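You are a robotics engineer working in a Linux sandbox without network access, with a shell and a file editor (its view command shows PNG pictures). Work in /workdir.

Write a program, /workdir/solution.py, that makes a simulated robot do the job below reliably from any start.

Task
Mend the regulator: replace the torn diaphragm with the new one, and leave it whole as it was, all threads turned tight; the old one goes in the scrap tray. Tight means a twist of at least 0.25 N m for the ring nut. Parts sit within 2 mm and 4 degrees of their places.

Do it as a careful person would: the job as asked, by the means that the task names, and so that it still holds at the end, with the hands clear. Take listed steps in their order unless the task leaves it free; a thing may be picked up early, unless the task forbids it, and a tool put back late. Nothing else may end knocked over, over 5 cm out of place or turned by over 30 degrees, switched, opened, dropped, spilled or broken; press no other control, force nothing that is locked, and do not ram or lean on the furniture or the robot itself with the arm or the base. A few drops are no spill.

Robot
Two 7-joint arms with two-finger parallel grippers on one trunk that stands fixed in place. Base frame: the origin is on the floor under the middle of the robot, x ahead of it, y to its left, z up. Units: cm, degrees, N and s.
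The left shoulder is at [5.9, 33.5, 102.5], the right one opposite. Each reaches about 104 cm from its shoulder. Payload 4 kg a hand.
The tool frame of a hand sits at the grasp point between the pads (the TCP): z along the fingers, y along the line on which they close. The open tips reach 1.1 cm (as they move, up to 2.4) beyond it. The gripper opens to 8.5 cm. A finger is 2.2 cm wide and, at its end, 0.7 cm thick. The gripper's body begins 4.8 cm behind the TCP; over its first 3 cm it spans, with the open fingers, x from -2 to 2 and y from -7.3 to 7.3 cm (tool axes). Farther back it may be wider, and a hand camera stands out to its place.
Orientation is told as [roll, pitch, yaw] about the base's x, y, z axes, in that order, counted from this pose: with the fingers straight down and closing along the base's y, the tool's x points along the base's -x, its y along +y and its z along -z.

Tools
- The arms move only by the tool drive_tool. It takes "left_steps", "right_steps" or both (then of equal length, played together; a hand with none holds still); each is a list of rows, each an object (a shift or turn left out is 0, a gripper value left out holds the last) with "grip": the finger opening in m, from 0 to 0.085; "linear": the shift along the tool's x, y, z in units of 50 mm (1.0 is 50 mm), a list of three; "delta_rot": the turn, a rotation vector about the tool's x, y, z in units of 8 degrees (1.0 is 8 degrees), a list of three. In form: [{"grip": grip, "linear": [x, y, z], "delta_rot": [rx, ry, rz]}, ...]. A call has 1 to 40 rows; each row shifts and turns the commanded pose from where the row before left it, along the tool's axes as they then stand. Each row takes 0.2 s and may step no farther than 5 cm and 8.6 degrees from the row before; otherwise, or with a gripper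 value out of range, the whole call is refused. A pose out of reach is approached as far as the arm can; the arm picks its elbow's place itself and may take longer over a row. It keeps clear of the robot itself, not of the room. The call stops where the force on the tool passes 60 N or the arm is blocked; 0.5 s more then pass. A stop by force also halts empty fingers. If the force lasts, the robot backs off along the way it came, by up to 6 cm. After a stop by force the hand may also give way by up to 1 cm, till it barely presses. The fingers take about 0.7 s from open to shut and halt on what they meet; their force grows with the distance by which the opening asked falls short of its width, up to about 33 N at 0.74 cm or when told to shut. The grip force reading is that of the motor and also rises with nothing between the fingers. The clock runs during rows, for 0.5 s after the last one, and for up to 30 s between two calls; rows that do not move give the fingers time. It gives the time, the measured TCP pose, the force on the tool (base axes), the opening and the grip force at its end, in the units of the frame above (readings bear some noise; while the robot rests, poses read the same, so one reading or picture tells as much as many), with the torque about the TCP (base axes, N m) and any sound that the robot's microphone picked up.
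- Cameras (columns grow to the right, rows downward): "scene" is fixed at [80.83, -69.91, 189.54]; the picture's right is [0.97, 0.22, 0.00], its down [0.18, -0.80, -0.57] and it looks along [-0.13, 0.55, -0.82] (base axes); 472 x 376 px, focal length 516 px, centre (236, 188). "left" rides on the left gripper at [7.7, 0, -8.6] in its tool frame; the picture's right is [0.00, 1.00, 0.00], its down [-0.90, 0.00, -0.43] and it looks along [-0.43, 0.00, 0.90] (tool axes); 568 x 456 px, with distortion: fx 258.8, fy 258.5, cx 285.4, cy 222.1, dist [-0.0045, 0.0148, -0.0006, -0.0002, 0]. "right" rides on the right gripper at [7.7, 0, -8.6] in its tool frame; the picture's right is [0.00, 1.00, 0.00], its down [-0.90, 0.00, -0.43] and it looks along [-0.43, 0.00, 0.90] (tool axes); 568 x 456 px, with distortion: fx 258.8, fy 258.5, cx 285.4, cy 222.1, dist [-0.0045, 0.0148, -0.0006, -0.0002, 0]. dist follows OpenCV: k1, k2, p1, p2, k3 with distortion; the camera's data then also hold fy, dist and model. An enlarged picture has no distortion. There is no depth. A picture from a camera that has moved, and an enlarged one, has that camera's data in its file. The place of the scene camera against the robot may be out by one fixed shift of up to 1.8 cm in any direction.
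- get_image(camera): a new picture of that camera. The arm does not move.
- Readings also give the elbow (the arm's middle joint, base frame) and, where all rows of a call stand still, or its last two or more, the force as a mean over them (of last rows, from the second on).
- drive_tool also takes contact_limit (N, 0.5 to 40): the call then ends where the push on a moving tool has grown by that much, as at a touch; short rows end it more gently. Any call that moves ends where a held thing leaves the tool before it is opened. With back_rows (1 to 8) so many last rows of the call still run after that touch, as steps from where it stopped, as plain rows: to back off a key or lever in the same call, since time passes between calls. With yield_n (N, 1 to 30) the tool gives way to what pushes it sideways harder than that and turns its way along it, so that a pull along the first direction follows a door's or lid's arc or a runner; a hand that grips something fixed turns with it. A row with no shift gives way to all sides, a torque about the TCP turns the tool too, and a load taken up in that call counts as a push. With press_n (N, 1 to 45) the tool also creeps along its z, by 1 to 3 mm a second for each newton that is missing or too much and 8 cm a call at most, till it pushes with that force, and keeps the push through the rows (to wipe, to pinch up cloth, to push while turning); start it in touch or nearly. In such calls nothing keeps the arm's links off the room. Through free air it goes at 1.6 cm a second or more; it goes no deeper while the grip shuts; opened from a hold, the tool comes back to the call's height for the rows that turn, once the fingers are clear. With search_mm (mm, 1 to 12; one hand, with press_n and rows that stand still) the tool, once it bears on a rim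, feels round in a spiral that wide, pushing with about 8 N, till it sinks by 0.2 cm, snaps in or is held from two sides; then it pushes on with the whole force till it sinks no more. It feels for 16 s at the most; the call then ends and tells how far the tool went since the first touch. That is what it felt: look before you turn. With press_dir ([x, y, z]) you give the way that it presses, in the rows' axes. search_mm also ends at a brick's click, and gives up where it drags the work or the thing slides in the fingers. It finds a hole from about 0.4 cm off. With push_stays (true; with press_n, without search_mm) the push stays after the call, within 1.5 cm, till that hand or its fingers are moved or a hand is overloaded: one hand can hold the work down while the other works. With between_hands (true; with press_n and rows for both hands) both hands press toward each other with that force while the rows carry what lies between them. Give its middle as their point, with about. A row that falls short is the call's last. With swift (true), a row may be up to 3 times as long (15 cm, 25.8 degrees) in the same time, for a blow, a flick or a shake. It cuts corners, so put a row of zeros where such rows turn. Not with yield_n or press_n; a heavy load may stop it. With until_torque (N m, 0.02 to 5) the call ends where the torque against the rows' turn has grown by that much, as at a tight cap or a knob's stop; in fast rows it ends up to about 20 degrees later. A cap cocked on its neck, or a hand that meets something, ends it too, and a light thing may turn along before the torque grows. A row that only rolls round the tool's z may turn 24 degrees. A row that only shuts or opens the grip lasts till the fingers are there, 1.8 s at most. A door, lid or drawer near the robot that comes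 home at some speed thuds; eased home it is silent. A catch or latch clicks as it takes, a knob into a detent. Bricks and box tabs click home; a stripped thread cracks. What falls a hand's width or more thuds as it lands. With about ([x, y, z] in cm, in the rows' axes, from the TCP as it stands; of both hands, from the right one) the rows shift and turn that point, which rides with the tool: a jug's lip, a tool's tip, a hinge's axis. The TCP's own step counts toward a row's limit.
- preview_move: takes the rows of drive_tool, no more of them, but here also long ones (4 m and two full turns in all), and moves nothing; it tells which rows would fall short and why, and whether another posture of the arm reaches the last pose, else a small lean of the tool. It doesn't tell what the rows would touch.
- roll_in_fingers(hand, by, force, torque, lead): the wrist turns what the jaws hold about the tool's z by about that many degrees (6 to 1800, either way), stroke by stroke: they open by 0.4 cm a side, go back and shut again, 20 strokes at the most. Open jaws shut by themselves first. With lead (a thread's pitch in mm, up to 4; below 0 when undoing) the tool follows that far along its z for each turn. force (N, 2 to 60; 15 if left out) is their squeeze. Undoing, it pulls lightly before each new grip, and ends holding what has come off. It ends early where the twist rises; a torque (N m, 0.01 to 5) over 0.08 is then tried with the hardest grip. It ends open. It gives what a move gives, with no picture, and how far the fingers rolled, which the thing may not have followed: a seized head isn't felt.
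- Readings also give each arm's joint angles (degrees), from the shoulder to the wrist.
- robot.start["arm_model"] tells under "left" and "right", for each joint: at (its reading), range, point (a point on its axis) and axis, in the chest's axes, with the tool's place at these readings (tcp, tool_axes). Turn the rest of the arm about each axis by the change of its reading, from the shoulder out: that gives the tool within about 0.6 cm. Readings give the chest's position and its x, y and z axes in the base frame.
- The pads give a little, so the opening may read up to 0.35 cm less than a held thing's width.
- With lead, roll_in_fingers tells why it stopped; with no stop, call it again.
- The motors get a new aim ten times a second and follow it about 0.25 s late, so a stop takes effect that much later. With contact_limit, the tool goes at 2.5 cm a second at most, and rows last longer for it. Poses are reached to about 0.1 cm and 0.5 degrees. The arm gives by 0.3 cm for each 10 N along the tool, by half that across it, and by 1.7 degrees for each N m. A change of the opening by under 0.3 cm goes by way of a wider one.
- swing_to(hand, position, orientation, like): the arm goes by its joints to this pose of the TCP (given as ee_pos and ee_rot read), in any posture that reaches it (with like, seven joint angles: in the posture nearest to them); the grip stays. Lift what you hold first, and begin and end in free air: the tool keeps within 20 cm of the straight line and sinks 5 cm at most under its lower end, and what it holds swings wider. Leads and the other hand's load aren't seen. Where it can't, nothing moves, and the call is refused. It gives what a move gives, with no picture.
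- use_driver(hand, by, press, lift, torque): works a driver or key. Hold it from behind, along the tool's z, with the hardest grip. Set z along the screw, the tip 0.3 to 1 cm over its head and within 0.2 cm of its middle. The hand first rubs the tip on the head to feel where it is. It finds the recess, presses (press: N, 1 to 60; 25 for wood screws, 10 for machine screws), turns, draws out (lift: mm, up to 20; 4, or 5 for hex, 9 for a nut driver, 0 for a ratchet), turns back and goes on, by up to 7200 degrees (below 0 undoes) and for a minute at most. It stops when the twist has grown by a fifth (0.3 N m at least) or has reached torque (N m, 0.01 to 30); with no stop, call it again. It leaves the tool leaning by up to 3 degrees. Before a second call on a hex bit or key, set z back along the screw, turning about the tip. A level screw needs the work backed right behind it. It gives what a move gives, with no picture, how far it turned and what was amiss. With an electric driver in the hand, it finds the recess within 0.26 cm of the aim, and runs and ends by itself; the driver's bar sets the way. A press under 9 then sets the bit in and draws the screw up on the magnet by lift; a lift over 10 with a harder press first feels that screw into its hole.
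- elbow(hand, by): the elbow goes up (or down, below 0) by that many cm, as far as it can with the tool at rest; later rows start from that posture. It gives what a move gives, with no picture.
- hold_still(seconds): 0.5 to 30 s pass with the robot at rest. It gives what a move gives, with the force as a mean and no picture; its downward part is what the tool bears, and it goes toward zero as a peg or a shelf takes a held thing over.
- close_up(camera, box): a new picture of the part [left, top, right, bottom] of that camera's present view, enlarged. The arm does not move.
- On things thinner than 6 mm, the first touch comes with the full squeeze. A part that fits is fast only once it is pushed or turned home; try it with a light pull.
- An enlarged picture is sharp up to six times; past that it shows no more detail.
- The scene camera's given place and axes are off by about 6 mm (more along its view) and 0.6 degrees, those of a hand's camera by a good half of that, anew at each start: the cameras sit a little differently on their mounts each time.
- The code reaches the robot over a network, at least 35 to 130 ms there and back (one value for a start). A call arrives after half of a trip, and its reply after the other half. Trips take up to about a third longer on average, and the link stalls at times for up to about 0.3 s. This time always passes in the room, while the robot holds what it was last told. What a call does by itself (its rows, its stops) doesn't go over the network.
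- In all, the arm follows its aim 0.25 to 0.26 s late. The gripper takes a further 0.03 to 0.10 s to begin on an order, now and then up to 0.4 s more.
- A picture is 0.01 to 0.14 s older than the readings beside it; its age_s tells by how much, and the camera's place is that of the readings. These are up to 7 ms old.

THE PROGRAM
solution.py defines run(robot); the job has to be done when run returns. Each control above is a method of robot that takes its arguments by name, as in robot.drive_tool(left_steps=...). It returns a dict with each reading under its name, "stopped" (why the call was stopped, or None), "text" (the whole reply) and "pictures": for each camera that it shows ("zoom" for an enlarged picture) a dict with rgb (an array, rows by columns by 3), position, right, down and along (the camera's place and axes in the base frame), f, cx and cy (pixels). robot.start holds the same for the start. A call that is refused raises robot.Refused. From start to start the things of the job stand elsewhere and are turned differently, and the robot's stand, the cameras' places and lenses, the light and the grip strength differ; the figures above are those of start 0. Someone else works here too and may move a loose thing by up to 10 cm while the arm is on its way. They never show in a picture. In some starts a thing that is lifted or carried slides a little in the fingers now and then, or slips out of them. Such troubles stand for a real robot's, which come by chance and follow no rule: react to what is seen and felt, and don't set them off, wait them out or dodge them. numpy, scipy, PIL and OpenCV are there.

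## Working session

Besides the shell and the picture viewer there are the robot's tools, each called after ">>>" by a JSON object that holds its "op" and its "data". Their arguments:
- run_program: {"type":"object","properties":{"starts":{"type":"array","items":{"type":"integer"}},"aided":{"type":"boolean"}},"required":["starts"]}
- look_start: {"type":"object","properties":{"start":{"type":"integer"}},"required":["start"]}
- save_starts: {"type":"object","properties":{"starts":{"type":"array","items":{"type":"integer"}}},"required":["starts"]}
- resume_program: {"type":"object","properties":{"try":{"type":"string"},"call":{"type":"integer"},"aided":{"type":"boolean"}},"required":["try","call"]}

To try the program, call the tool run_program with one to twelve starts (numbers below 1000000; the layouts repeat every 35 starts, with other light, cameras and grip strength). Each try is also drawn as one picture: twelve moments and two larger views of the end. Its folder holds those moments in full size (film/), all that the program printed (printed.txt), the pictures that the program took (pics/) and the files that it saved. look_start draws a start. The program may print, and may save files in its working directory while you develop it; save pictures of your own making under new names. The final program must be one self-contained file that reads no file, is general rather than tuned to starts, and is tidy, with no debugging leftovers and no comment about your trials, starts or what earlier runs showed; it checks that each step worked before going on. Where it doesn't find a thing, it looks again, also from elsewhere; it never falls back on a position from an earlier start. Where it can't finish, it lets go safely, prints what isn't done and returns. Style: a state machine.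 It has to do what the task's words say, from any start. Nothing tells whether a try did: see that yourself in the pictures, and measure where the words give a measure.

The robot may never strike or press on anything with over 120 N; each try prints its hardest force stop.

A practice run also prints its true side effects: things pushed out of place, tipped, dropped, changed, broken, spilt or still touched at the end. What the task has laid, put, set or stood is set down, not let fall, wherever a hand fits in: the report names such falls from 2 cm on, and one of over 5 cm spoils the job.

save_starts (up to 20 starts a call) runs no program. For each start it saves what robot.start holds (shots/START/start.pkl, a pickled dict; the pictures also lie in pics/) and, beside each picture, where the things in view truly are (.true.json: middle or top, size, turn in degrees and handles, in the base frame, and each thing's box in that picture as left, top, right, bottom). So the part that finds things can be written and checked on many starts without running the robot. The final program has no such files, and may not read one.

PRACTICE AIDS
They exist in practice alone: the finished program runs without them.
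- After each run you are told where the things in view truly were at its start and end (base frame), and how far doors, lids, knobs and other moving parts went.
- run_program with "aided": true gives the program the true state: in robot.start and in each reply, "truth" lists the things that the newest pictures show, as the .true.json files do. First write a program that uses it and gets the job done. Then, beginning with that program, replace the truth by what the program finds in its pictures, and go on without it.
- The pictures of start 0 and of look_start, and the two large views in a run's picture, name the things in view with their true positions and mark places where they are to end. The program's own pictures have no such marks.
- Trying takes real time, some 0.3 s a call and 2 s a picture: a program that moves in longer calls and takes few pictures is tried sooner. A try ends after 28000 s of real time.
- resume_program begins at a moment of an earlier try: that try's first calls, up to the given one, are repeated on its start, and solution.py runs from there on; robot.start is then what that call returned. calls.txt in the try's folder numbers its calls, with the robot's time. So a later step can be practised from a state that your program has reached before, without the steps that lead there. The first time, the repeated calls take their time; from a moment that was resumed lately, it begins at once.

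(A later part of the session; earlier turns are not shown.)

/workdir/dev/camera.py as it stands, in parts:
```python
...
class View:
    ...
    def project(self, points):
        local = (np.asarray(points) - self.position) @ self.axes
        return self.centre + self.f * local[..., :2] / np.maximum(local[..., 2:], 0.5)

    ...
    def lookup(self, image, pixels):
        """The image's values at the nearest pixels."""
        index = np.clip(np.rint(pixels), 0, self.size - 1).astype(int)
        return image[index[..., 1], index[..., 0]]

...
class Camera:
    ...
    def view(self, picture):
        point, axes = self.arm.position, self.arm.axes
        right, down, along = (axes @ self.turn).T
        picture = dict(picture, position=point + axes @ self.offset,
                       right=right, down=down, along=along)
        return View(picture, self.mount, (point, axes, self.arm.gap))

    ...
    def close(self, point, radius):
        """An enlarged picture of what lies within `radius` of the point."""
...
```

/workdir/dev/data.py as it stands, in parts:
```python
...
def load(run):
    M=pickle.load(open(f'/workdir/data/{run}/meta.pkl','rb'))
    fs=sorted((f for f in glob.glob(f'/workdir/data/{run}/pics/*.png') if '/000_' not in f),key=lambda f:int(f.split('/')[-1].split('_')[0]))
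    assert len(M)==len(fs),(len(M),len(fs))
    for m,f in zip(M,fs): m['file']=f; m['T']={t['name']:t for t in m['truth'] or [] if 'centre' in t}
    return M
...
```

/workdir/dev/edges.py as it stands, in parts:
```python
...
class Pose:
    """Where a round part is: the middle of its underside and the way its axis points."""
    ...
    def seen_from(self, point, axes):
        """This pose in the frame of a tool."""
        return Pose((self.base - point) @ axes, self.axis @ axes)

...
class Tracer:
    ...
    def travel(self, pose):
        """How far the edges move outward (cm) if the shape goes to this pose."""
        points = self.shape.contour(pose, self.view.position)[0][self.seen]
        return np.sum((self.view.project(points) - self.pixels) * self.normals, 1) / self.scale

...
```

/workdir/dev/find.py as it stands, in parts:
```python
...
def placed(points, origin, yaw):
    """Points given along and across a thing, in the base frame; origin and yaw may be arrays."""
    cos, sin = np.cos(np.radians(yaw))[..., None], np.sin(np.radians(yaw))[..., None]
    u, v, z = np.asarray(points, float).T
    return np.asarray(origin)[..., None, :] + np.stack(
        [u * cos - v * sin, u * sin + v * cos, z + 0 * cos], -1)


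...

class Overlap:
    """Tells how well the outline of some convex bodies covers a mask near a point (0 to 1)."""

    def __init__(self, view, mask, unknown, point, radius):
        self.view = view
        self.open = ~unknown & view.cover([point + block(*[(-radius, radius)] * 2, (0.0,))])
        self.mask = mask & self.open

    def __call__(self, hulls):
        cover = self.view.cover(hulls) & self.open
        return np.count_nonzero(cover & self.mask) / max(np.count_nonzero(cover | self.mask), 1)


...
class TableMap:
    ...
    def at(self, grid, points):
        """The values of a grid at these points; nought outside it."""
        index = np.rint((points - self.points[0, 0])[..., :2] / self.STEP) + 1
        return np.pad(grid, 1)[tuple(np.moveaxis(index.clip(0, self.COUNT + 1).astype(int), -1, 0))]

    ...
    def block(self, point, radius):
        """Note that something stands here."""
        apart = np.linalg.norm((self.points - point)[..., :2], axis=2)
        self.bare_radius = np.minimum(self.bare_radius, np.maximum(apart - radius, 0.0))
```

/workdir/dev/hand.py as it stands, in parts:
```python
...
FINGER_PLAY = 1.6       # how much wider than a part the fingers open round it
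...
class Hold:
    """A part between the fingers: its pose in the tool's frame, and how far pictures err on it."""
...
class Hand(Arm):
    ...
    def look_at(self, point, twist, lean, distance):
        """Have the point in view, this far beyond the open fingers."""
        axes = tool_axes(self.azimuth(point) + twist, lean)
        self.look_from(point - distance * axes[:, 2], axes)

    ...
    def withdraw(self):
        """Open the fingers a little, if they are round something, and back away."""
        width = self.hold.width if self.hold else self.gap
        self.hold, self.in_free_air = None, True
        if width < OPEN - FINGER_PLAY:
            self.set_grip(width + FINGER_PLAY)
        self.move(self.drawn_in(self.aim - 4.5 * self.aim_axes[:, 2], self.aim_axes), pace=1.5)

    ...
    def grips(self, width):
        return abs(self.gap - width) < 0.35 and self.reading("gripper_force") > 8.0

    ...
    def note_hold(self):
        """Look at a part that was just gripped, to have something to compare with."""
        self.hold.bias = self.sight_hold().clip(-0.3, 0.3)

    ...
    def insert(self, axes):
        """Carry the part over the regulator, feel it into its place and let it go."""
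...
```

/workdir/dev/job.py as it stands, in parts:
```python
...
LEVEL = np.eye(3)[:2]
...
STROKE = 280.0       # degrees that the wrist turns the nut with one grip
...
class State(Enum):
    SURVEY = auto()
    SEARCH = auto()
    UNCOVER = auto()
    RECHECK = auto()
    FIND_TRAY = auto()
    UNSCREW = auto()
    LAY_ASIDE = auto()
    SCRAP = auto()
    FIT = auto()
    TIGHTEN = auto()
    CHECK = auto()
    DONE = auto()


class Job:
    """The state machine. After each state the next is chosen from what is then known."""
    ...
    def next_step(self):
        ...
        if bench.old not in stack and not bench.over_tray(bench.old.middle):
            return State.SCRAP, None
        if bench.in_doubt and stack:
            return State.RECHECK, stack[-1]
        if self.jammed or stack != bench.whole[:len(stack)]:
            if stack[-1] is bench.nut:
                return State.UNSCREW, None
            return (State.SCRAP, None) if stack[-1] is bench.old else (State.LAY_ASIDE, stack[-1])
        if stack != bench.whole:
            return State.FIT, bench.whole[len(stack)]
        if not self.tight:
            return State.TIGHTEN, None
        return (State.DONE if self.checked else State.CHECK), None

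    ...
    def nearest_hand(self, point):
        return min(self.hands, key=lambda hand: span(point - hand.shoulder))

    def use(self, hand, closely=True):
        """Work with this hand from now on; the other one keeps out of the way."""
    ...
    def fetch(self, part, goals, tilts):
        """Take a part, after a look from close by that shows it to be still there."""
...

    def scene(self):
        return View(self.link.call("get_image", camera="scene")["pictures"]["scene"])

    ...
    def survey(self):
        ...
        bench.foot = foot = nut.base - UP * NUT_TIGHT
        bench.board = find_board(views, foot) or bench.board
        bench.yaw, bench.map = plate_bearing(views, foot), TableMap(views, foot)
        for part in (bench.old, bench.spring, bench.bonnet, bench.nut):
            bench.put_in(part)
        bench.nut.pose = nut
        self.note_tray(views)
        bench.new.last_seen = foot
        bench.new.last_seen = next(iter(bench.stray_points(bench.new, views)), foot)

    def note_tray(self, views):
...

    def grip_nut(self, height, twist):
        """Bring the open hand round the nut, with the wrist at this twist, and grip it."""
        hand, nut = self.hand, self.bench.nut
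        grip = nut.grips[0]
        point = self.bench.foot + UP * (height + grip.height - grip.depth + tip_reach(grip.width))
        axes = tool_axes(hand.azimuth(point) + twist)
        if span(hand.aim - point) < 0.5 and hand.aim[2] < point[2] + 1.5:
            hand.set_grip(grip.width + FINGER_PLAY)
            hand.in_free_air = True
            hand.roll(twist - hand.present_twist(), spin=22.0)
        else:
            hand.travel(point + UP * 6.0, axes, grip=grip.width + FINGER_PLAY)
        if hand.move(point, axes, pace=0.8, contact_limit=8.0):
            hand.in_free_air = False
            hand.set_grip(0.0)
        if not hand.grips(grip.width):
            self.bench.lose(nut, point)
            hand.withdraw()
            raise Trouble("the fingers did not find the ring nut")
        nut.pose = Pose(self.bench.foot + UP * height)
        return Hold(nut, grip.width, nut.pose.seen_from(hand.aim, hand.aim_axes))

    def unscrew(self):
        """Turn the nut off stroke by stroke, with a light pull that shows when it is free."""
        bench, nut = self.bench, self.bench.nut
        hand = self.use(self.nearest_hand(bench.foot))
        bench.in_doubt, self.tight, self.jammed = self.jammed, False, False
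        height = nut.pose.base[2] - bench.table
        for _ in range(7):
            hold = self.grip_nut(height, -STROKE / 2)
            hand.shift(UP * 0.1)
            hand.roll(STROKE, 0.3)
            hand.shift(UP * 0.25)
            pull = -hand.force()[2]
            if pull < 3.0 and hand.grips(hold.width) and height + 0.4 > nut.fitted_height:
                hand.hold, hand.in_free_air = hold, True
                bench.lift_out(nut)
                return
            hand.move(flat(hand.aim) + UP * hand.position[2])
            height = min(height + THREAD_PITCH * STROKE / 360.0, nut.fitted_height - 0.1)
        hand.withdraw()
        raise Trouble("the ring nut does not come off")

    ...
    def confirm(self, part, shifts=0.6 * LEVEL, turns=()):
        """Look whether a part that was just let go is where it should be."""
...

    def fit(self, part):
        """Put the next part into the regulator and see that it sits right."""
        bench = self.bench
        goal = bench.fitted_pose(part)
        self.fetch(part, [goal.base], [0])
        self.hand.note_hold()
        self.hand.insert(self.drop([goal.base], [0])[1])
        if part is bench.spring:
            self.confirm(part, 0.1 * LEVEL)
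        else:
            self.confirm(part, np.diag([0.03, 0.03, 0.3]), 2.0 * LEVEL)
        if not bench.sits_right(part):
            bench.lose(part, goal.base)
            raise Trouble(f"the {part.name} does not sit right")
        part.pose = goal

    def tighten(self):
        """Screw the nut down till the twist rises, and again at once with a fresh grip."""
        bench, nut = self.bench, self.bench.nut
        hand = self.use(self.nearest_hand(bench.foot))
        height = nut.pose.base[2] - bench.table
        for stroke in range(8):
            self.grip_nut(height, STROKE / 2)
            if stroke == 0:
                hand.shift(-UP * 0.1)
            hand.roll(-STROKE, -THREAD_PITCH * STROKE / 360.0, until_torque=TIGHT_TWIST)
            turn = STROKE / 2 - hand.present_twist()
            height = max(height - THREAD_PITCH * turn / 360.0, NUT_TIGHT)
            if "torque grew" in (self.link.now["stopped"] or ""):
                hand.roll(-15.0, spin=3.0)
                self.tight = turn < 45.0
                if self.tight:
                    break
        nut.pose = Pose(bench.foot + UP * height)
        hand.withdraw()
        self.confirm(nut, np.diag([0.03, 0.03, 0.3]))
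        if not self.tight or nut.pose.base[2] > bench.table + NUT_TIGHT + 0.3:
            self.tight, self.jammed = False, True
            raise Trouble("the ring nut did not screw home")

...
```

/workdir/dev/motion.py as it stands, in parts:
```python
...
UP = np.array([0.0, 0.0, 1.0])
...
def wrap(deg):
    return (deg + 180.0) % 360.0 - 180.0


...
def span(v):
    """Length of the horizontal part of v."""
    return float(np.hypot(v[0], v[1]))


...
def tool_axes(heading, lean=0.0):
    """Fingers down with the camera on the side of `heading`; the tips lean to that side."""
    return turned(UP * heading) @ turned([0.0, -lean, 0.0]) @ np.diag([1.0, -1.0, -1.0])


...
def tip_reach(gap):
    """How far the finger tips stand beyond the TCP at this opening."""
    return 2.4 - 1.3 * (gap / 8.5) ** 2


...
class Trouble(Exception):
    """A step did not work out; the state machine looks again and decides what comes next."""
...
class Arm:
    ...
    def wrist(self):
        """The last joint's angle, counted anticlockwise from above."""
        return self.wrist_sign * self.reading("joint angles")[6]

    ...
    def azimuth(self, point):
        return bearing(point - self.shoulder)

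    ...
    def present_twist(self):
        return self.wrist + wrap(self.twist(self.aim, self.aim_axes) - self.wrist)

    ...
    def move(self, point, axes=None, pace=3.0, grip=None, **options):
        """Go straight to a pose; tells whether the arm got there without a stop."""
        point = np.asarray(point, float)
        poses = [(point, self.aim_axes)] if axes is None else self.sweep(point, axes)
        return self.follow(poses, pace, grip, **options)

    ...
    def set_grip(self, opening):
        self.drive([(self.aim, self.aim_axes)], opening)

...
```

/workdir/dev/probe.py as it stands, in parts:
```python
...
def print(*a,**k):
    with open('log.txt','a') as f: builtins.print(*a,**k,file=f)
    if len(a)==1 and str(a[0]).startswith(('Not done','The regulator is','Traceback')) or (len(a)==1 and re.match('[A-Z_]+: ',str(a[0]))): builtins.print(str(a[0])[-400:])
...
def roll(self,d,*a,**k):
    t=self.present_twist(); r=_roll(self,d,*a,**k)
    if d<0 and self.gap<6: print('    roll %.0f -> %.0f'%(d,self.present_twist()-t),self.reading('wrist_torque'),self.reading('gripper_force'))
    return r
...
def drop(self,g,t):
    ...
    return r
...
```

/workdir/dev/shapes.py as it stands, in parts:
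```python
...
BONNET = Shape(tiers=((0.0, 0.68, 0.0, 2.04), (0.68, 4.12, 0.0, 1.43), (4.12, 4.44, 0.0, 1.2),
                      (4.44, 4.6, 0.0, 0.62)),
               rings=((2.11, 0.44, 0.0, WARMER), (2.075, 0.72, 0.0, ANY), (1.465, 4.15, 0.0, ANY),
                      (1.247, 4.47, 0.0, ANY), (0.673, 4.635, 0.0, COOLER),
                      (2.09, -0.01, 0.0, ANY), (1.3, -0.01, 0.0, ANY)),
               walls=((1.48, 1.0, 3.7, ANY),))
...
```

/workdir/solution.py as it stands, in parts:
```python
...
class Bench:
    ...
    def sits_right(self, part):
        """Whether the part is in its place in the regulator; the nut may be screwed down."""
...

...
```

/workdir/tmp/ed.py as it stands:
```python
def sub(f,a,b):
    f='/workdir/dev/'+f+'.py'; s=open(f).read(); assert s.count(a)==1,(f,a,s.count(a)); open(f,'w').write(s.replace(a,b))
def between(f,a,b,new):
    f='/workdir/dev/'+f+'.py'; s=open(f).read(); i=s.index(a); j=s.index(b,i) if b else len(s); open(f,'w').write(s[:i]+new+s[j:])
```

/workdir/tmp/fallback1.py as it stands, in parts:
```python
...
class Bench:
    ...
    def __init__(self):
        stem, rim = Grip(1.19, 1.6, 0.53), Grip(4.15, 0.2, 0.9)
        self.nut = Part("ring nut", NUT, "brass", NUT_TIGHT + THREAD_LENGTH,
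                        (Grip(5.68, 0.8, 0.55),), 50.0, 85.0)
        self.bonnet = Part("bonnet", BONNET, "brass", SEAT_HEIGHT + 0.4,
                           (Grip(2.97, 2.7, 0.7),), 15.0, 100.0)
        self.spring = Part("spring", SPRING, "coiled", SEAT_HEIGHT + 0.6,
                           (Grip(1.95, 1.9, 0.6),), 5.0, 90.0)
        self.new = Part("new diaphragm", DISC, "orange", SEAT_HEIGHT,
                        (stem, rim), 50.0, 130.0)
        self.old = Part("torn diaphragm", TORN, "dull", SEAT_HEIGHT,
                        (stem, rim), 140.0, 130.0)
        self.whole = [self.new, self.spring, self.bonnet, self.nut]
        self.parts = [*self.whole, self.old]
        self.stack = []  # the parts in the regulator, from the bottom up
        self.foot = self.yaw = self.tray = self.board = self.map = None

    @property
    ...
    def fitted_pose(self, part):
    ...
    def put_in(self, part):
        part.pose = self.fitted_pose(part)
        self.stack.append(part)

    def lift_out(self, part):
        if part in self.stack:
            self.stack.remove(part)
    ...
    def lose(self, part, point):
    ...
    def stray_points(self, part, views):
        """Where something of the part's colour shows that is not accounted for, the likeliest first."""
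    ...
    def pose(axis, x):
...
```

```bash
cd /workdir/tmp; cat > e.py <<'EOF'
from ed import *
sub('find','''class Overlap:''','''def slot_bearing(view, head):
    """Which way the slot in a screw's head runs: a dark line with a sharp edge on either side."""
    cells = block(np.linspace(-0.45, 0.45, 19), np.arange(-0.36, 0.37, 0.02), (0.0,))
    tones = view.lookup(view.tones[..., 0], view.project(placed(cells, head, np.arange(180.0))))
    slopes = np.diff(tones.reshape(180, 19, -1).mean(1))
    sharpness = (slopes[:, 8:] - slopes[:, :-8]).max(1)
    return float(gaussian_filter1d(sharpness, 2.0, mode="wrap").argmax())


class Overlap:''')
sub('bench','''        self.foot = self.yaw = self.tray = self.board = self.map = None
''','''        self.aligned = False  # whether the bonnet is turned as it was found
        self.foot = self.yaw = self.slot = self.tray = self.board = self.map = None
''')
sub('bench','''        self.stack.append(part)
        self.in_doubt = False
''','''        self.stack.append(part)
        self.in_doubt = False
        self.aligned &= part is self.nut
''')
sub('job','''    TIGHTEN = auto()''','''    ALIGN = auto()
    TIGHTEN = auto()''')
sub('job','''        if stack != bench.whole:
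''','''        if stack[-1:] == [bench.bonnet] and not bench.aligned:
            return State.ALIGN, None
        if stack != bench.whole:
''')
sub('job','''    def scene(self):''','''    def read_slot(self):
        """Which way the slot in the bonnet's screw runs."""
        head = self.bench.bonnet.pose.at(BONNET.height)
        self.hand.look_at(head, np.clip(self.hand.present_twist(), -90.0, 90.0), 0.0, 5.0)
        return slot_bearing(self.hand.camera.close(head, 3.0), head)

    def scene(self):''')
sub('job','''        bench.new.last_seen = next(iter(bench.stray_points(bench.new, views)), foot)
''','''        bench.new.last_seen = next(iter(bench.stray_points(bench.new, views)), foot)
''')
sub('job','''        bench.in_doubt, self.tight, self.jammed = self.jammed, False, False
''','''        if bench.slot is None:
            bench.slot = self.read_slot()
        bench.in_doubt, self.tight, self.jammed = self.jammed, False, False
''')
between('job','    def grip_nut(','    def unscrew','''    def grip_to_turn(self, part, height, twist):
        """Grip a part on the regulator's axis, its underside this high, with this twist of the wrist."""
        hand, grip = self.hand, part.grips[0]
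        point = self.bench.foot + UP * (height + grip.height - grip.depth + tip_reach(grip.width))
        axes = tool_axes(hand.azimuth(point) + twist)
        if span(hand.aim - point) < 0.5 and hand.aim[2] < point[2] + 1.5:
            hand.set_grip(grip.width + FINGER_PLAY)
            hand.in_free_air = True
            hand.roll(twist - hand.present_twist(), spin=22.0)
        else:
            hand.travel(point + UP * 6.0, axes, grip=grip.width + FINGER_PLAY)
        if hand.move(point, axes, pace=0.8, contact_limit=8.0):
            hand.in_free_air = False
            hand.set_grip(0.0)
        if not hand.grips(grip.width):
            self.bench.lose(part, point)
            hand.withdraw()
            raise Trouble(f"the fingers did not find the {part.name}")
        part.pose = Pose(self.bench.foot + UP * height)
        return Hold(part, grip.width, part.pose.seen_from(hand.aim, hand.aim_axes))

''')
sub('job','self.grip_nut(height, -STROKE / 2)','self.grip_to_turn(nut, height, -STROKE / 2)')
sub('job','self.grip_nut(height, STROKE / 2)','self.grip_to_turn(nut, height, STROKE / 2)')
sub('job','''    def tighten(self):''','''    def align(self):
        """Turn the bonnet in its place till the slot in its screw runs as it did."""
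        bench, bonnet = self.bench, self.bench.bonnet
        hand = self.use(self.nearest_hand(bench.foot))
        for _ in range(4):
            turn = wrap(2.0 * (bench.slot - self.read_slot())) / 2.0
            if abs(turn) < 2.0:
                break
            self.grip_to_turn(bonnet, bonnet.fitted_height, -turn / 2)
            hand.roll(turn, spin=5.0, until_torque=0.15)
            hand.withdraw()
        self.confirm_fit(bonnet)
        bench.aligned = True

    def tighten(self):''')
between('job','    def fit(self, part):','    def align','''    def fit(self, part):
        """Put the next part into the regulator."""
        goals = [self.bench.fitted_pose(part).base]
        self.fetch(part, goals, [0])
        self.hand.note_hold()
        self.hand.insert(self.drop(goals, [0])[1])
        self.confirm_fit(part)

    def confirm_fit(self, part):
        """See that a part in the regulator sits right."""
        bench = self.bench
        if part is bench.spring:
            self.confirm(part, 0.1 * LEVEL)
        else:
            self.confirm(part, np.diag([0.03, 0.03, 0.3]), 2.0 * LEVEL)
        if not bench.sits_right(part):
            bench.lose(part, bench.fitted_pose(part).base)
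            raise Trouble(f"the {part.name} does not sit right")
        part.pose = bench.fitted_pose(part)

''')
EOF
python3 e.py; cd ..; cat >> dev/probe.py <<'EOF'
_slot=Job.read_slot
def read_slot(self):
    a=_slot(self); print('    slot',a,'true',TRUTH.get('bonnet',{}).get('yaw')); return a
Job.read_slot=read_slot
EOF
sed -n 56,100p runs/045_start87/calls.txt | tr '\n' ';'; python3 - <<'EOF'
import pickle,numpy as np
np.set_printoptions(precision=1,suppress=True,linewidth=200)
for r in ('87','81'):
  A=pickle.load(open(f'/workdir/data/045_start{r}/aims.pkl','rb'))
  for a in A:
    if 40<a[0]<105: print(r,a[0],a[1],a[2],a[3].round(1),a[-1])
EOF
```

```text
56 99.5 s drive_tool;57 99.6 s close_up;58 100.4 s drive_tool;59 102.9 s drive_tool;60 103.0 s close_up;61 104.1 s drive_tool;62 106.5 s drive_tool;63 106.6 s close_up;64 106.7 s get_image;65 108.5 s drive_tool;66 109.9 s drive_tool;67 110.0 s close_up;68 117.0 s drive_tool;69 117.8 s drive_tool;70 117.8 s close_up;71 118.6 s drive_tool;72 121.2 s drive_tool;73 121.2 s close_up;74 123.8 s drive_tool;75 124.6 s drive_tool;76 124.6 s close_up;77 131.1 s drive_tool;78 133.7 s drive_tool;79 141.4 s drive_tool;80 143.8 s drive_tool;81 146.8 s drive_tool;82 148.4 s drive_tool;83 149.2 s drive_tool;84 156.8 s drive_tool;85 157.6 s drive_tool;86 158.9 s drive_tool;87 159.7 s drive_tool;88 161.5 s drive_tool;89 166.6 s drive_tool;90 167.3 s drive_tool;91 169.0 s drive_tool;92 169.8 s drive_tool;93 177.3 s drive_tool;94 178.1 s drive_tool;95 179.5 s drive_tool;96 180.3 s drive_tool;97 182.1 s drive_tool;98 187.3 s drive_tool;99 188.1 s drive_tool;100 189.7 s drive_tool;87 41.8 left SURVEY  [64.1  4.7 96.8] [  28.7   52.4    9.3   38.2   -7.3   89.8 -127.1]
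87 43.7 left SURVEY  [63.   2.4 96.5] [ 43.2  56.5  13.5  35.8  13.6  92.5 -99.1]
87 44.9 left SURVEY  [63.   2.4 90.2] [  43.2   58.    11.3   44.    15.3   83.6 -103.2]
87 56.5 left SEARCH new diaphragm [ 56.7   5.8 114.8] [ 28.3  42.8   2.5  24.5  -2.2 112.8 -91.1]
87 59.5 left SEARCH new diaphragm [ 36.   33.  122.8] [ 12.    0.   12.5  72.5  -0.2 107.6 -89.7]
87 63.1 right SEARCH new diaphragm [ 73.9 -31.6 104.2] [155.9 -46.1 129.4  54.5  31.8  72.6   6.2]
87 65.1 right SEARCH new diaphragm [ 73.9 -31.6  90. ] [153.9 -51.5 134.4  71.7  35.7  51.    1.4]
87 67.8 right SEARCH new diaphragm [ 71.2 -13.8  90. ] [175.3 -52.4 132.   71.4  55.   59.  -53.2]
87 69.7 right SEARCH new diaphragm [ 71.2 -13.8  90.6] [175.3 -52.2 131.7  70.8  54.8  59.6 -52.8]
87 72.4 right SEARCH new diaphragm [58.5  1.1 96.6] [174.7 -41.3 119.5  94.2  60.8  43.6 -44.3]
87 73.9 right SEARCH new diaphragm [58.5  1.1 96.6] [174.8 -41.1 119.2  93.9  60.6  44.  -44.1]
87 87.5 right SEARCH new diaphragm [ 59.5   1.3 100.8] [ 29.4  56.9   5.1  22.4 -13.3 105.9 -61.3]
87 89.2 right SEARCH new diaphragm [62.7  3.  90.4] [ 29.1  65.1   5.   23.9 -13.3  96.4 -59.4]
87 90.7 right SEARCH new diaphragm [61.   2.1 96.5] [ 29.2  59.3   4.8  25.5 -13.  100.4 -60.1]
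87 93.2 right SEARCH new diaphragm [62.6  3.8 96.5] [  35.9   60.4   16.3   22.   -14.3   98.4 -127. ]
87 94.0 right SEARCH new diaphragm [62.6  3.8 96.5] [  35.9   60.2   16.3   22.5  -14.2   98.1 -126.8]
87 98.1 right SEARCH new diaphragm [62.7  3.9 96.4] [33.  60.   1.2 23.  -1.1 97.1  0.5]
87 99.5 right SEARCH new diaphragm [64.3  4.9 89.5] [33.1 65.3  1.2 23.7 -1.2 91.2  0.2]
87 100.4 right SEARCH new diaphragm [64.3  4.9 90.5] [33.1 65.   1.2 22.8 -1.2 92.3  0.2]
87 102.9 right SEARCH new diaphragm [64.3  4.9 90.5] [31.9 65.  -6.1 23.2  5.6 91.9 63.9]
87 104.1 right SEARCH new diaphragm [62.7  3.9 96.4] [31.8 59.7 -6.3 24.   5.6 96.4 63.7]
81 40.5 left SURVEY  [59.7 -0.8 89.7] [  48.3   56.5   12.4   48.7   14.6   80.9 -103.8]
81 54.6 left SEARCH new diaphragm [ 36.   33.  124.9] [ 14.4   0.3  15.8  68.7  -0.3 111.  -88.6]
81 57.1 right SEARCH new diaphragm [ 58.5 -19.4 105.5] [ -7.   21.5 -23.6  84.1   1.1  57.7  21.5]
81 59.4 right SEARCH new diaphragm [ 58.5 -19.4  90. ] [ -5.5  31.2 -21.9 100.2   5.9  32.1  19.7]
81 61.4 right SEARCH new diaphragm [51.2 -3.  90. ] [ 41.   29.    3.7 100.9  13.1  32.7 -36.4]
81 63.0 right SEARCH new diaphragm [51.2 -3.  95.6] [ 40.   24.6   2.3  95.9  11.7  42.  -33.8]
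81 64.2 right SEARCH new diaphragm [54.9 -2.3 96.6] [ 25.9  23.4  -8.5 101.2   8.9  26.   -7.7]
81 66.9 right SEARCH new diaphragm [61.7  0.8 93.8] [ 27.8  59.5   3.   29.6 -11.2  96.  -59.9]
81 67.8 right SEARCH new diaphragm [61.7  0.8 90.4] [ 27.8  60.    2.8  34.8 -11.1  90.5 -58.8]
81 69.1 right SEARCH new diaphragm [61.7  0.8 96.5] [ 27.5  60.    2.9  23.5 -11.3 101.4 -60.7]
81 71.4 right SEARCH new diaphragm [60.8  1.4 96.5] [  37.1   52.3   16.6   39.8  -13.1   89.1 -124.4]
81 75.6 right SEARCH new diaphragm [60.8  1.4 96.5] [30.  52.7 -6.3 38.7  5.1 88.8 -1.8]
81 76.9 right SEARCH new diaphragm [60.8  1.4 89.5] [29.8 54.5 -6.2 47.8  5.2 78.  -2.5]
81 77.7 right SEARCH new diaphragm [60.8  1.4 90.5] [29.8 54.  -6.2 47.1  5.2 79.1 -2.4]
81 80.1 right SEARCH new diaphragm [60.8  1.4 90.5] [ 25.4  55.1 -18.9  46.7  15.7  80.1  57.9]
81 81.3 right SEARCH new diaphragm [60.8  1.4 96.5] [ 26.3  53.5 -18.9  38.9  15.1  89.2  58.9]
81 83.7 right SEARCH new diaphragm [60.8  1.4 96.5] [ 23.3  54.7 -29.7  38.8  23.7  90.  120.8]
81 85.7 right SEARCH new diaphragm [62.2 -0.7 96.1] [ 10.1  59.8 -33.4  34.9   3.5  91.5  93.4]
81 86.9 right SEARCH new diaphragm [62.2 -0.7 89.9] [  8.1  62.6 -35.1  42.2   5.9  82.8  94.6]
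81 95.0 right SEARCH new diaphragm [ 57.8 -11.   85.2] [ 32.7  44.   22.3  80.8 -24.   57.9 -99.8]
81 95.8 right SEARCH new diaphragm [ 57.8 -11.   83.5] [ 32.4  45.6  21.8  81.4 -24.7  55.8 -99.1]
81 99.6 right SEARCH new diaphragm [ 55.1 -11.5  83.3] [ 19.9  34.5  -5.4 108.   10.3  17.8  -9.6]
81 100.4 right SEARCH new diaphragm [ 55.1 -11.5  82.9] [ 19.8  34.8  -5.3 108.2  10.4  17.3  -9.5]
81 101.2 right SEARCH new diaphragm [ 55.  -11.5  83.3] [ 19.8  34.5  -5.4 107.9  10.3  17.8  -9.5]
```

```bash
cd /workdir && ls && cat build.sh && wc -l dev/*.py && cat dev/job.py
```

```text
build.sh
data
dev
keep.sh
mont.py
pics
runs
shots
solution.py
start0
tmp
#!/bin/bash
# usage: build.sh [extra dev files...]
cd /workdir; cat dev/{motion,camera,edges,shapes,find,bench,stray,hand,job}.py "$@" > solution.py; python3 -m py_compile solution.py && wc -l solution.py; rm -rf __pycache__
   184 dev/aided1.py
   197 dev/aided2.py
   242 dev/bench.py
   158 dev/camera.py
     8 dev/data.py
    17 dev/drag.py
    17 dev/droptest.py
    21 dev/e1.py
    38 dev/e2.py
   241 dev/edges.py
   252 dev/find.py
   362 dev/hand.py
    30 dev/instest.py
   500 dev/job.py
    56 dev/lib0.py
   285 dev/motion.py
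    30 dev/off.py
    89 dev/probe.py
    22 dev/shapes.py
    13 dev/stages.py
   162 dev/stray.py
    64 dev/tumble.py
    65 dev/tv.py
  3053 total


# ---------------------------------------------------------------- the job

LEVEL = np.eye(3)[:2]
SLANTS = (*range(0, 50, 5), *range(50, 190, 10), *range(-70, -180, -10))
ROUND = ((0, 30, 14), (-65, -10, 6), (-130, 0, 12), (0, 0, 5), (65, 0, 6), (130, 0, 12), (90, 25, 6))
NEAR_SIDES, FAR_SIDES = ((-120, -5), (0, 20), (120, -5)), ((-45, 40), (0, 25), (45, 40))
STROKE = 280.0       # degrees that the wrist turns the nut with one grip
TIGHT_TWIST = 0.3    # N m; a little over what is asked
MOST_VISITS = 10


class State(Enum):
    SURVEY = auto()
    SEARCH = auto()
    UNCOVER = auto()
    RECHECK = auto()
    FIND_TRAY = auto()
    UNSCREW = auto()
    LAY_ASIDE = auto()
    SCRAP = auto()
    FIT = auto()
    ALIGN = auto()
    TIGHTEN = auto()
    CHECK = auto()
    DONE = auto()


class Job:
    """The state machine. After each state the next is chosen from what is then known."""

    def __init__(self, robot):
        self.link, self.bench = Link(robot), Bench()
        self.hands = [Hand(self.link, side, self.bench) for side in ("left", "right")]
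        self.hand = None
        self.tight = self.jammed = self.checked = False
        self.visits = Counter()
        self.failed = []  # the steps that have gone wrong since the last one that worked

    def run(self):
        while (step := self.next_step())[0] is not State.DONE:
            state, part = step
            self.visits[step] += 1
            if self.visits[step] > MOST_VISITS or self.failed[-3:] == [step] * 3:
                break
            try:
                getattr(self, state.name.lower())(*([part] if part else []))
                self.failed.clear()
            except (Trouble, ValueError, cv2.error) as trouble:
                print(f"{state.name}: {trouble}")
                self.failed.append(step)
        self.finish()

    def next_step(self):
        """The next state, and the part that it deals with."""
        bench, stack = self.bench, self.bench.stack
        if bench.map is None:
            return State.SURVEY, None
        if self.hand.hold:
            return State.LAY_ASIDE, self.hand.hold.part
        if bench.tray is None:
            return State.FIND_TRAY, None
        if (self.failed[-1:] == [(State.SEARCH, bench.spring)] and bench.bonnet not in stack
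                and self.visits[State.UNCOVER, None] < 2):
            return State.UNCOVER, None
        for part in reversed(bench.parts):
            if part.pose is None:
                return State.SEARCH, part
        astray = [part for part in bench.whole if part not in stack and not bench.stands_free(part)]
        if astray:
            return State.LAY_ASIDE, min(reversed(astray), key=lambda part: part.balked)
        if bench.old not in stack and not bench.over_tray(bench.old.middle):
            return State.SCRAP, None
        if bench.in_doubt and stack:
            return State.RECHECK, stack[-1]
        if self.jammed or stack != bench.whole[:len(stack)]:
            if stack[-1] is bench.nut:
                return State.UNSCREW, None
            return (State.SCRAP, None) if stack[-1] is bench.old else (State.LAY_ASIDE, stack[-1])
        if stack[-1:] == [bench.bonnet] and not bench.aligned:
            return State.ALIGN, None
        if stack != bench.whole:
            return State.FIT, bench.whole[len(stack)]
        if not self.tight:
            return State.TIGHTEN, None
        return (State.DONE if self.checked else State.CHECK), None

    def finish(self):
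        """Let go safely, take the hand away and tell what is left undone."""
        bench, hand = self.bench, self.hand
        try:
            if hand and hand.hold:
                hand.go([(flat(hand.aim) + UP * bench.table, hand.aim_axes)], 0.5, contact_limit=3.5)
                hand.withdraw()
            if hand:
                hand.park()
        except Trouble as trouble:
            print(trouble)
        undone = [f"the {part.name} is not in its place" for part in bench.whole
                  if part not in bench.stack]
        if not (bench.old.pose and bench.over_tray(bench.old.middle)):
            undone.append("the torn diaphragm is not in the scrap tray")
        if not self.tight:
            undone.append("the ring nut is not tightened")
        if not (undone or self.checked):
            undone.append("the last look did not confirm the work")
        print("Not done: " + "; ".join(undone) if undone else "The regulator is mended.")

    # ------------------------------------------------------------ hands

    def nearest_hand(self, point):
        return min(self.hands, key=lambda hand: span(point - hand.shoulder))

    def use(self, hand, closely=True):
        """Work with this hand from now on; the other one keeps out of the way."""
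        if hand is not self.hand:
            for each in self.hands:
                each.aim, each.aim_axes = each.position, each.axes
                if each is not hand:
                    each.park()
            hand.aim, hand.aim_axes = hand.position, hand.axes
            self.hand = hand
        if closely and not hand.camera.measured:
            part = self.bench.bonnet if self.bench.bonnet.pose else self.bench.nut
            self.measure_mount(part.shape, part.pose, 0.05, self.bench.occluders(part))
        return hand

    def measure_mount(self, shape, pose, play, others=()):
        """Look at a round thing from all sides; that gives its pose and the camera's mount."""
        hand, close, wide = self.hand, [], []
        for twist, lean, distance in ROUND:
            hand.look_at(pose.at(shape.height), twist, lean, distance)
            close.append(hand.camera.close(pose.at(0.7 * shape.height), 3.5 + play))
            if distance > 10:
                wide.append(hand.camera.wide())
            if len(close) == 2 and play > 0.3:
                pose, play = fit_shape(close, shape, pose, play * np.eye(3))[0], 0.3
        pose, agreement = fit_shape(close, shape, pose, play * np.eye(3), others=others,
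                                    mount=hand.camera.mount)
        if agreement < 0.55:
            hand.camera.mount[:] = 0.0
            raise Trouble("the close views do not agree")
        hand.camera.measured = True
        for view in wide:
            view.remount(hand.camera.mount)
        return pose, wide

    def plan(self, part, goals, tilts):
        """A hand and a grasp with which the part can be taken and let go at one of the goals."""
        grasps = cache(lambda hand, slant, care: hand.grasps(part, slant, care))
        choices = sorted(product(self.hands, SLANTS),
                         key=lambda choice: abs(choice[1]) + 12 * (choice[0] is not self.hand))
        for care, tilt, (hand, slant) in product((1.0, 0.3, 0.0), tilts, choices):
            if LEANS[0] <= slant - tilt <= LEANS[1]:
                for grasp in grasps(hand, slant, care):
                    if hand.set_down_pose(grasp.hold, goals, tilt, care):
                        return hand, grasp
        part.balked += 1
        self.bench.lose(part, part.pose.base)
        raise Trouble(f"there is no way to move the {part.name}")

    def drop(self, goals, tilts):
        """The goal and the tool's axes for the part in the hand; it is turned no more than need be."""
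        for care, tilt in product((1.0, 0.3, -0.5), tilts):
            found = self.hand.set_down_pose(self.hand.hold, goals, tilt, care)
            if found:
                return found
        raise Trouble(f"there is no way to set the {self.hand.hold.part.name} down")

    def fetch(self, part, goals, tilts):
        """Take a part, after a look from close by that shows it to be still there."""
        hand, grasp = self.plan(part, goals, tilts)
        self.use(hand)
        standing = part not in self.bench.stack and part.pose.tilt < 4.0
        behind = grasp.point - 5.5 * grasp.axes[:, 2], grasp.axes
        if standing and part is self.bench.spring:
            hand.look_down_on(part.middle, split_axes(grasp.axes)[1], 14.0)
        else:
            hand.stand_off(*behind)
        if standing:
            self.sight(part)
            if part is self.bench.spring:
                hand.stand_off(*behind)
        hand.take(grasp)

    # ------------------------------------------------------------ looking

    def sight(self, part, shifts=0.6 * LEVEL, turns=()):
        """Measure a part where it is thought to be; if it is not there, it counts as lost."""
        view = self.hand.camera.close(part.middle, part.shape.radius + 2.0)
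        pose, agreement = fit_shape([view], part.shape, part.pose, shifts, turns,
                                    self.bench.occluders(part))
        if agreement < 0.5:
            self.bench.lose(part, part.pose.base)
            raise Trouble(f"the {part.name} is not where it was")
        part.pose = pose

    def read_slot(self):
        """Which way the slot in the bonnet's screw runs."""
        head = self.bench.bonnet.pose.at(BONNET.height)
        self.hand.look_at(head, np.clip(self.hand.present_twist(), -90.0, 90.0), 0.0, 5.0)
        return slot_bearing(self.hand.camera.close(head, 3.0), head)

    def scene(self):
        return View(self.link.call("get_image", camera="scene")["pictures"]["scene"])

    def look_over(self, point, height):
        """Two wide views of a place, from left and right, with the TCP at this height."""
        hand, views = self.use(self.nearest_hand(point), closely=False), []
        azimuth = hand.azimuth(point)
        for side in (-1, 1):
            over = flat(point) + 9.0 * side * towards(azimuth + 90.0) + UP * height
            for lean, back in ((32.0, 7.0), (20.0, 3.0), (10.0, 0.0)):
                pose = over - back * towards(azimuth), tool_axes(azimuth - 12.0 * side, lean)
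                if hand.wrist_bend(*pose) > 33.0:
                    break
            hand.look_from(*pose)
            views.append(hand.camera.wide())
        return views

    def look_outs(self):
        """Points that cover the space in front of both arms."""
        return [flat(hand.shoulder) + 55.0 * towards(turn) + UP * np.mean(TABLE_HEIGHTS)
                for turn in (0.0, -35.0, 35.0) for hand in self.hands]

    # ------------------------------------------------------------ states

    def survey(self):
        """Find the regulator, the leaflet, the tray and the new diaphragm; map the table."""
        bench = self.bench
        guess, score = find_regulator([self.scene()])
        for hint in ([guess] if score > 0.5 else []) + self.look_outs():
            bench.foot = hint
            height = max(self.hands[0].free_height - 4.0, hint[2] + BOARD_HEIGHT + 5.0)
            views = self.look_over(hint, height)
            foot, score = find_regulator(views)
            if score > 0.55 and span(foot - hint) > 12.0:
                views = self.look_over(foot, height)
                foot, score = find_regulator(views)
            if score > 0.55:
                break
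        else:
            raise Trouble("the regulator is nowhere to be seen")
        bench.foot, bench.board = foot, find_board(views, foot)
        self.use(self.nearest_hand(foot), closely=False)
        nut, wide = self.measure_mount(WHOLE_TOP, Pose(foot + UP * NUT_TIGHT), 1.2)
        for view in views:
            view.remount(self.hand.camera.mount)
        views += wide
        bench.foot = foot = nut.base - UP * NUT_TIGHT
        bench.board = find_board(views, foot) or bench.board
        bench.yaw, bench.map = plate_bearing(views, foot), TableMap(views, foot)
        for part in (bench.old, bench.spring, bench.bonnet, bench.nut):
            bench.put_in(part)
        bench.nut.pose = nut
        self.note_tray(views)
        bench.new.last_seen = foot
        bench.new.last_seen = next(iter(bench.stray_points(bench.new, views)), foot)

    def note_tray(self, views):
        """Take the tray's place from the view that shows it best; tells whether one does."""
        held = self.hand.hold and Body(self.hand.hold.part.shape, self.hand.held_pose())
        found = []
        for view in views:
            unknown = self.bench.explained(view) | view.cover(held.hulls(0.4) if held else [])
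            fit, tray = find_tray(view, self.bench.table, unknown)
            if fit > 0.8:
                corners = view.project(tray.hulls()[0])
                found.append((fit + np.mean(view.inside(corners) & ~view.lookup(unknown, corners)), tray))
        self.bench.tray = max(found, key=lambda item: item[0], default=(0.0, None))[1]
        return bool(found)

    def find_tray(self):
        """Look for the tray where the scene camera shows it, then all round the regulator."""
        bench, scene = self.bench, self.scene()
        fit, tray = find_tray(scene, bench.table, scene.hidden)
        for point in ([tray.middle] if fit > 0.6 else []) + bench.surroundings():
            if self.note_tray(self.look_over(point, bench.table + 20.0)):
                return
        raise Trouble("the scrap tray is nowhere to be seen")

    def search(self, part):
        """Find a part that has slipped or was moved: near its last place first, then all round."""
        bench = self.bench
        if span(part.last_seen - bench.foot) < 5.0 and self.inspect(part, flat(bench.foot) + UP * bench.top()):
            return
        tried = []
        for place in [part.last_seen] + bench.surroundings():
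            for point in bench.stray_points(part, self.look_over(place, bench.table + 16.0))[:4]:
                if all(span(point - other) > 3.0 for other in tried):
                    tried.append(point)
                    if self.inspect(part, point):
                        return
        raise Trouble(f"the {part.name} is nowhere to be seen")

    def uncover(self):
        """The spring may have come along inside the bonnet: lift that off and put it elsewhere."""
        spring, bonnet = self.bench.spring, self.bench.bonnet
        self.fetch(bonnet, self.spots(bonnet), bonnet.release_tilts)
        spring.pose = Pose(self.hand.held_pose().base)
        try:
            self.lay_aside(bonnet)
        finally:
            self.bench.lose(spring, spring.pose.base)

    def recheck(self, part):
        """See whether the regulator's topmost part still sits right after a mishap near it."""
        self.bench.lose(part, self.bench.foot)
        self.search(part)

    def look_round(self, point):
        """Close views of a place from three sides."""
        near = span(point - self.hand.shoulder) < 72.0
        hand, views = self.use(self.hand if near else self.nearest_hand(point)), []
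        for twist, lean in NEAR_SIDES if span(point - hand.shoulder) < 68.0 else FAR_SIDES:
            hand.look_at(point, twist, lean, 9.0)
            views.append(hand.camera.close(point, 6.5))
        return views

    def inspect(self, part, point):
        """Tells whether the part is at or near the point, and notes how it lies."""
        bench, half = self.bench, part.shape.height / 2
        pose = locate(bench, part, self.look_round(point), point)
        if pose and span(pose.at(half) - point) > 3.5:
            pose = locate(bench, part, self.look_round(pose.at(half)), pose.at(half))
        if pose is None:
            return False
        part.pose = pose
        if bench.sits_right(part):
            bench.put_in(part)
            if part is bench.nut:
                part.pose.base[2] = min(pose.base[2], part.pose.base[2])
            return True
        bench.settle(part)
        outward = part.pose.axis @ flat(pose.base - self.hand.shoulder) > 0
        if part is bench.spring and part.pose.tilt > 70.0 and not outward:
            part.pose = upended(part.pose, part.shape.height)  # either end may be its top
        return True

    def grip_to_turn(self, part, height, twist):
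        """Grip a part on the regulator's axis, its underside this high, with this twist of the wrist."""
        hand, grip = self.hand, part.grips[0]
        point = self.bench.foot + UP * (height + grip.height - grip.depth + tip_reach(grip.width))
        axes = tool_axes(hand.azimuth(point) + twist)
        if span(hand.aim - point) < 0.5 and hand.aim[2] < point[2] + 1.5:
            hand.set_grip(grip.width + FINGER_PLAY)
            hand.in_free_air = True
            hand.roll(twist - hand.present_twist(), spin=22.0)
        else:
            hand.travel(point + UP * 6.0, axes, grip=grip.width + FINGER_PLAY)
        if hand.move(point, axes, pace=0.8, contact_limit=8.0):
            hand.in_free_air = False
            hand.set_grip(0.0)
        if not hand.grips(grip.width):
            self.bench.lose(part, point)
            hand.withdraw()
            raise Trouble(f"the fingers did not find the {part.name}")
        part.pose = Pose(self.bench.foot + UP * height)
        return Hold(part, grip.width, part.pose.seen_from(hand.aim, hand.aim_axes))

    def unscrew(self):
        """Turn the nut off stroke by stroke, with a light pull that shows when it is free."""
        bench, nut = self.bench, self.bench.nut
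        hand = self.use(self.nearest_hand(bench.foot))
        if bench.slot is None:
            bench.slot = self.read_slot()
        bench.in_doubt, self.tight, self.jammed = self.jammed, False, False
        height = nut.pose.base[2] - bench.table
        for _ in range(7):
            hold = self.grip_to_turn(nut, height, -STROKE / 2)
            hand.shift(UP * 0.1)
            hand.roll(STROKE, 0.3)
            hand.shift(UP * 0.25)
            pull = -hand.force()[2]
            if pull < 3.0 and hand.grips(hold.width) and height + 0.4 > nut.fitted_height:
                hand.hold, hand.in_free_air = hold, True
                bench.lift_out(nut)
                return
            hand.move(flat(hand.aim) + UP * hand.position[2])
            height = min(height + THREAD_PITCH * STROKE / 360.0, nut.fitted_height - 0.1)
        hand.withdraw()
        raise Trouble("the ring nut does not come off")

    def spots(self, part):
        """Free places for a part, within reach of the hand that is nearest to the regulator."""
        hand = self.nearest_hand(self.bench.foot)
        return self.bench.free_spots(
            part, lambda points: hand.spare_reach(points + UP * 14.0, tool_axes(0.0)) > 0)

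    def lay_aside(self, part):
        """Stand a part on a free spot of the table; one that has tumbled is turned up on the way."""
        spots = self.spots(part)
        if not self.hand.hold:
            self.fetch(part, spots, part.release_tilts)
        self.hand.set_down(*self.drop(spots, part.release_tilts))
        if self.bench.in_doubt:
            part.pose = None
        if part.pose:
            self.confirm(part)

    def confirm(self, part, shifts=0.6 * LEVEL, turns=()):
        """Look whether a part that was just let go is where it should be."""
        hand = self.hand
        if part is self.bench.spring:
            hand.look_down_on(part.middle, split_axes(hand.aim_axes)[1], 14.0)
        else:
            hand.look_from(hand.aim - 2.5 * hand.aim_axes[:, 2], hand.aim_axes)
        self.sight(part, shifts, turns)

    def scrap(self):
        """Set the torn diaphragm down in the tray, wherever the tray is on arrival."""
        bench, part = self.bench, self.bench.old

        def floor():
            return [flat(bench.tray.middle) + UP * (bench.table + TRAY_FLOOR)]
        self.fetch(part, floor(), part.release_tilts)
        hand = self.hand
        for _ in range(3):
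            goal, axes = self.drop(floor(), part.release_tilts)
            hand.travel(hand.hold.tool_point(goal + UP * 5.0, axes), axes)
            if not self.note_tray([hand.camera.wide()]):
                hand.travel(hand.drawn_in(hand.aim - 12.0 * axes[:, 2], axes), axes)
                if not self.note_tray([hand.camera.wide()]):
                    raise Trouble("the scrap tray is not where it was")
            if span(floor()[0] - goal) < 1.5:
                break
        hand.set_down(*self.drop(floor(), part.release_tilts))
        if part.pose:
            self.confirm(part)

    def fit(self, part):
        """Put the next part into the regulator."""
        goals = [self.bench.fitted_pose(part).base]
        self.fetch(part, goals, [0])
        self.hand.note_hold()
        self.hand.insert(self.drop(goals, [0])[1])
        self.confirm_fit(part)

    def confirm_fit(self, part):
        """See that a part in the regulator sits right."""
        bench = self.bench
        if part is bench.spring:
            self.confirm(part, 0.1 * LEVEL)
        else:
            self.confirm(part, np.diag([0.03, 0.03, 0.3]), 2.0 * LEVEL)
        if not bench.sits_right(part):
            bench.lose(part, bench.fitted_pose(part).base)
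            raise Trouble(f"the {part.name} does not sit right")
        part.pose = bench.fitted_pose(part)

    def align(self):
        """Turn the bonnet in its place till the slot in its screw runs as it did."""
        bench, bonnet = self.bench, self.bench.bonnet
        hand = self.use(self.nearest_hand(bench.foot))
        for _ in range(4):
            turn = wrap(2.0 * (bench.slot - self.read_slot())) / 2.0
            if abs(turn) < 2.0:
                break
            self.grip_to_turn(bonnet, bonnet.fitted_height, -turn / 2)
            hand.roll(turn, spin=5.0, until_torque=0.15)
            hand.withdraw()
        self.confirm_fit(bonnet)
        bench.aligned = True

    def tighten(self):
        """Screw the nut down till the twist rises, and again at once with a fresh grip."""
        bench, nut = self.bench, self.bench.nut
        hand = self.use(self.nearest_hand(bench.foot))
        height = nut.pose.base[2] - bench.table
        for stroke in range(8):
            self.grip_to_turn(nut, height, STROKE / 2)
            if stroke == 0:
                hand.shift(-UP * 0.1)
            hand.roll(-STROKE, -THREAD_PITCH * STROKE / 360.0, until_torque=TIGHT_TWIST)
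            turn = STROKE / 2 - hand.present_twist()
            height = max(height - THREAD_PITCH * turn / 360.0, NUT_TIGHT)
            if "torque grew" in (self.link.now["stopped"] or ""):
                hand.roll(-15.0, spin=3.0)
                self.tight = turn < 45.0
                if self.tight:
                    break
        nut.pose = Pose(bench.foot + UP * height)
        hand.withdraw()
        self.confirm(nut, np.diag([0.03, 0.03, 0.3]))
        if not self.tight or nut.pose.base[2] > bench.table + NUT_TIGHT + 0.3:
            self.tight, self.jammed = False, True
            raise Trouble("the ring nut did not screw home")

    def check(self):
        """A last look at the tray and at the torn diaphragm in it."""
        self.hand.look_at(self.bench.old.middle, 0.0, 30.0, 14.0)
        if not self.note_tray([self.hand.camera.wide()]):
            raise Trouble("the scrap tray is not where it was")
        self.sight(self.bench.old)
        self.checked = True


def run(robot):
    Job(robot).run()
```

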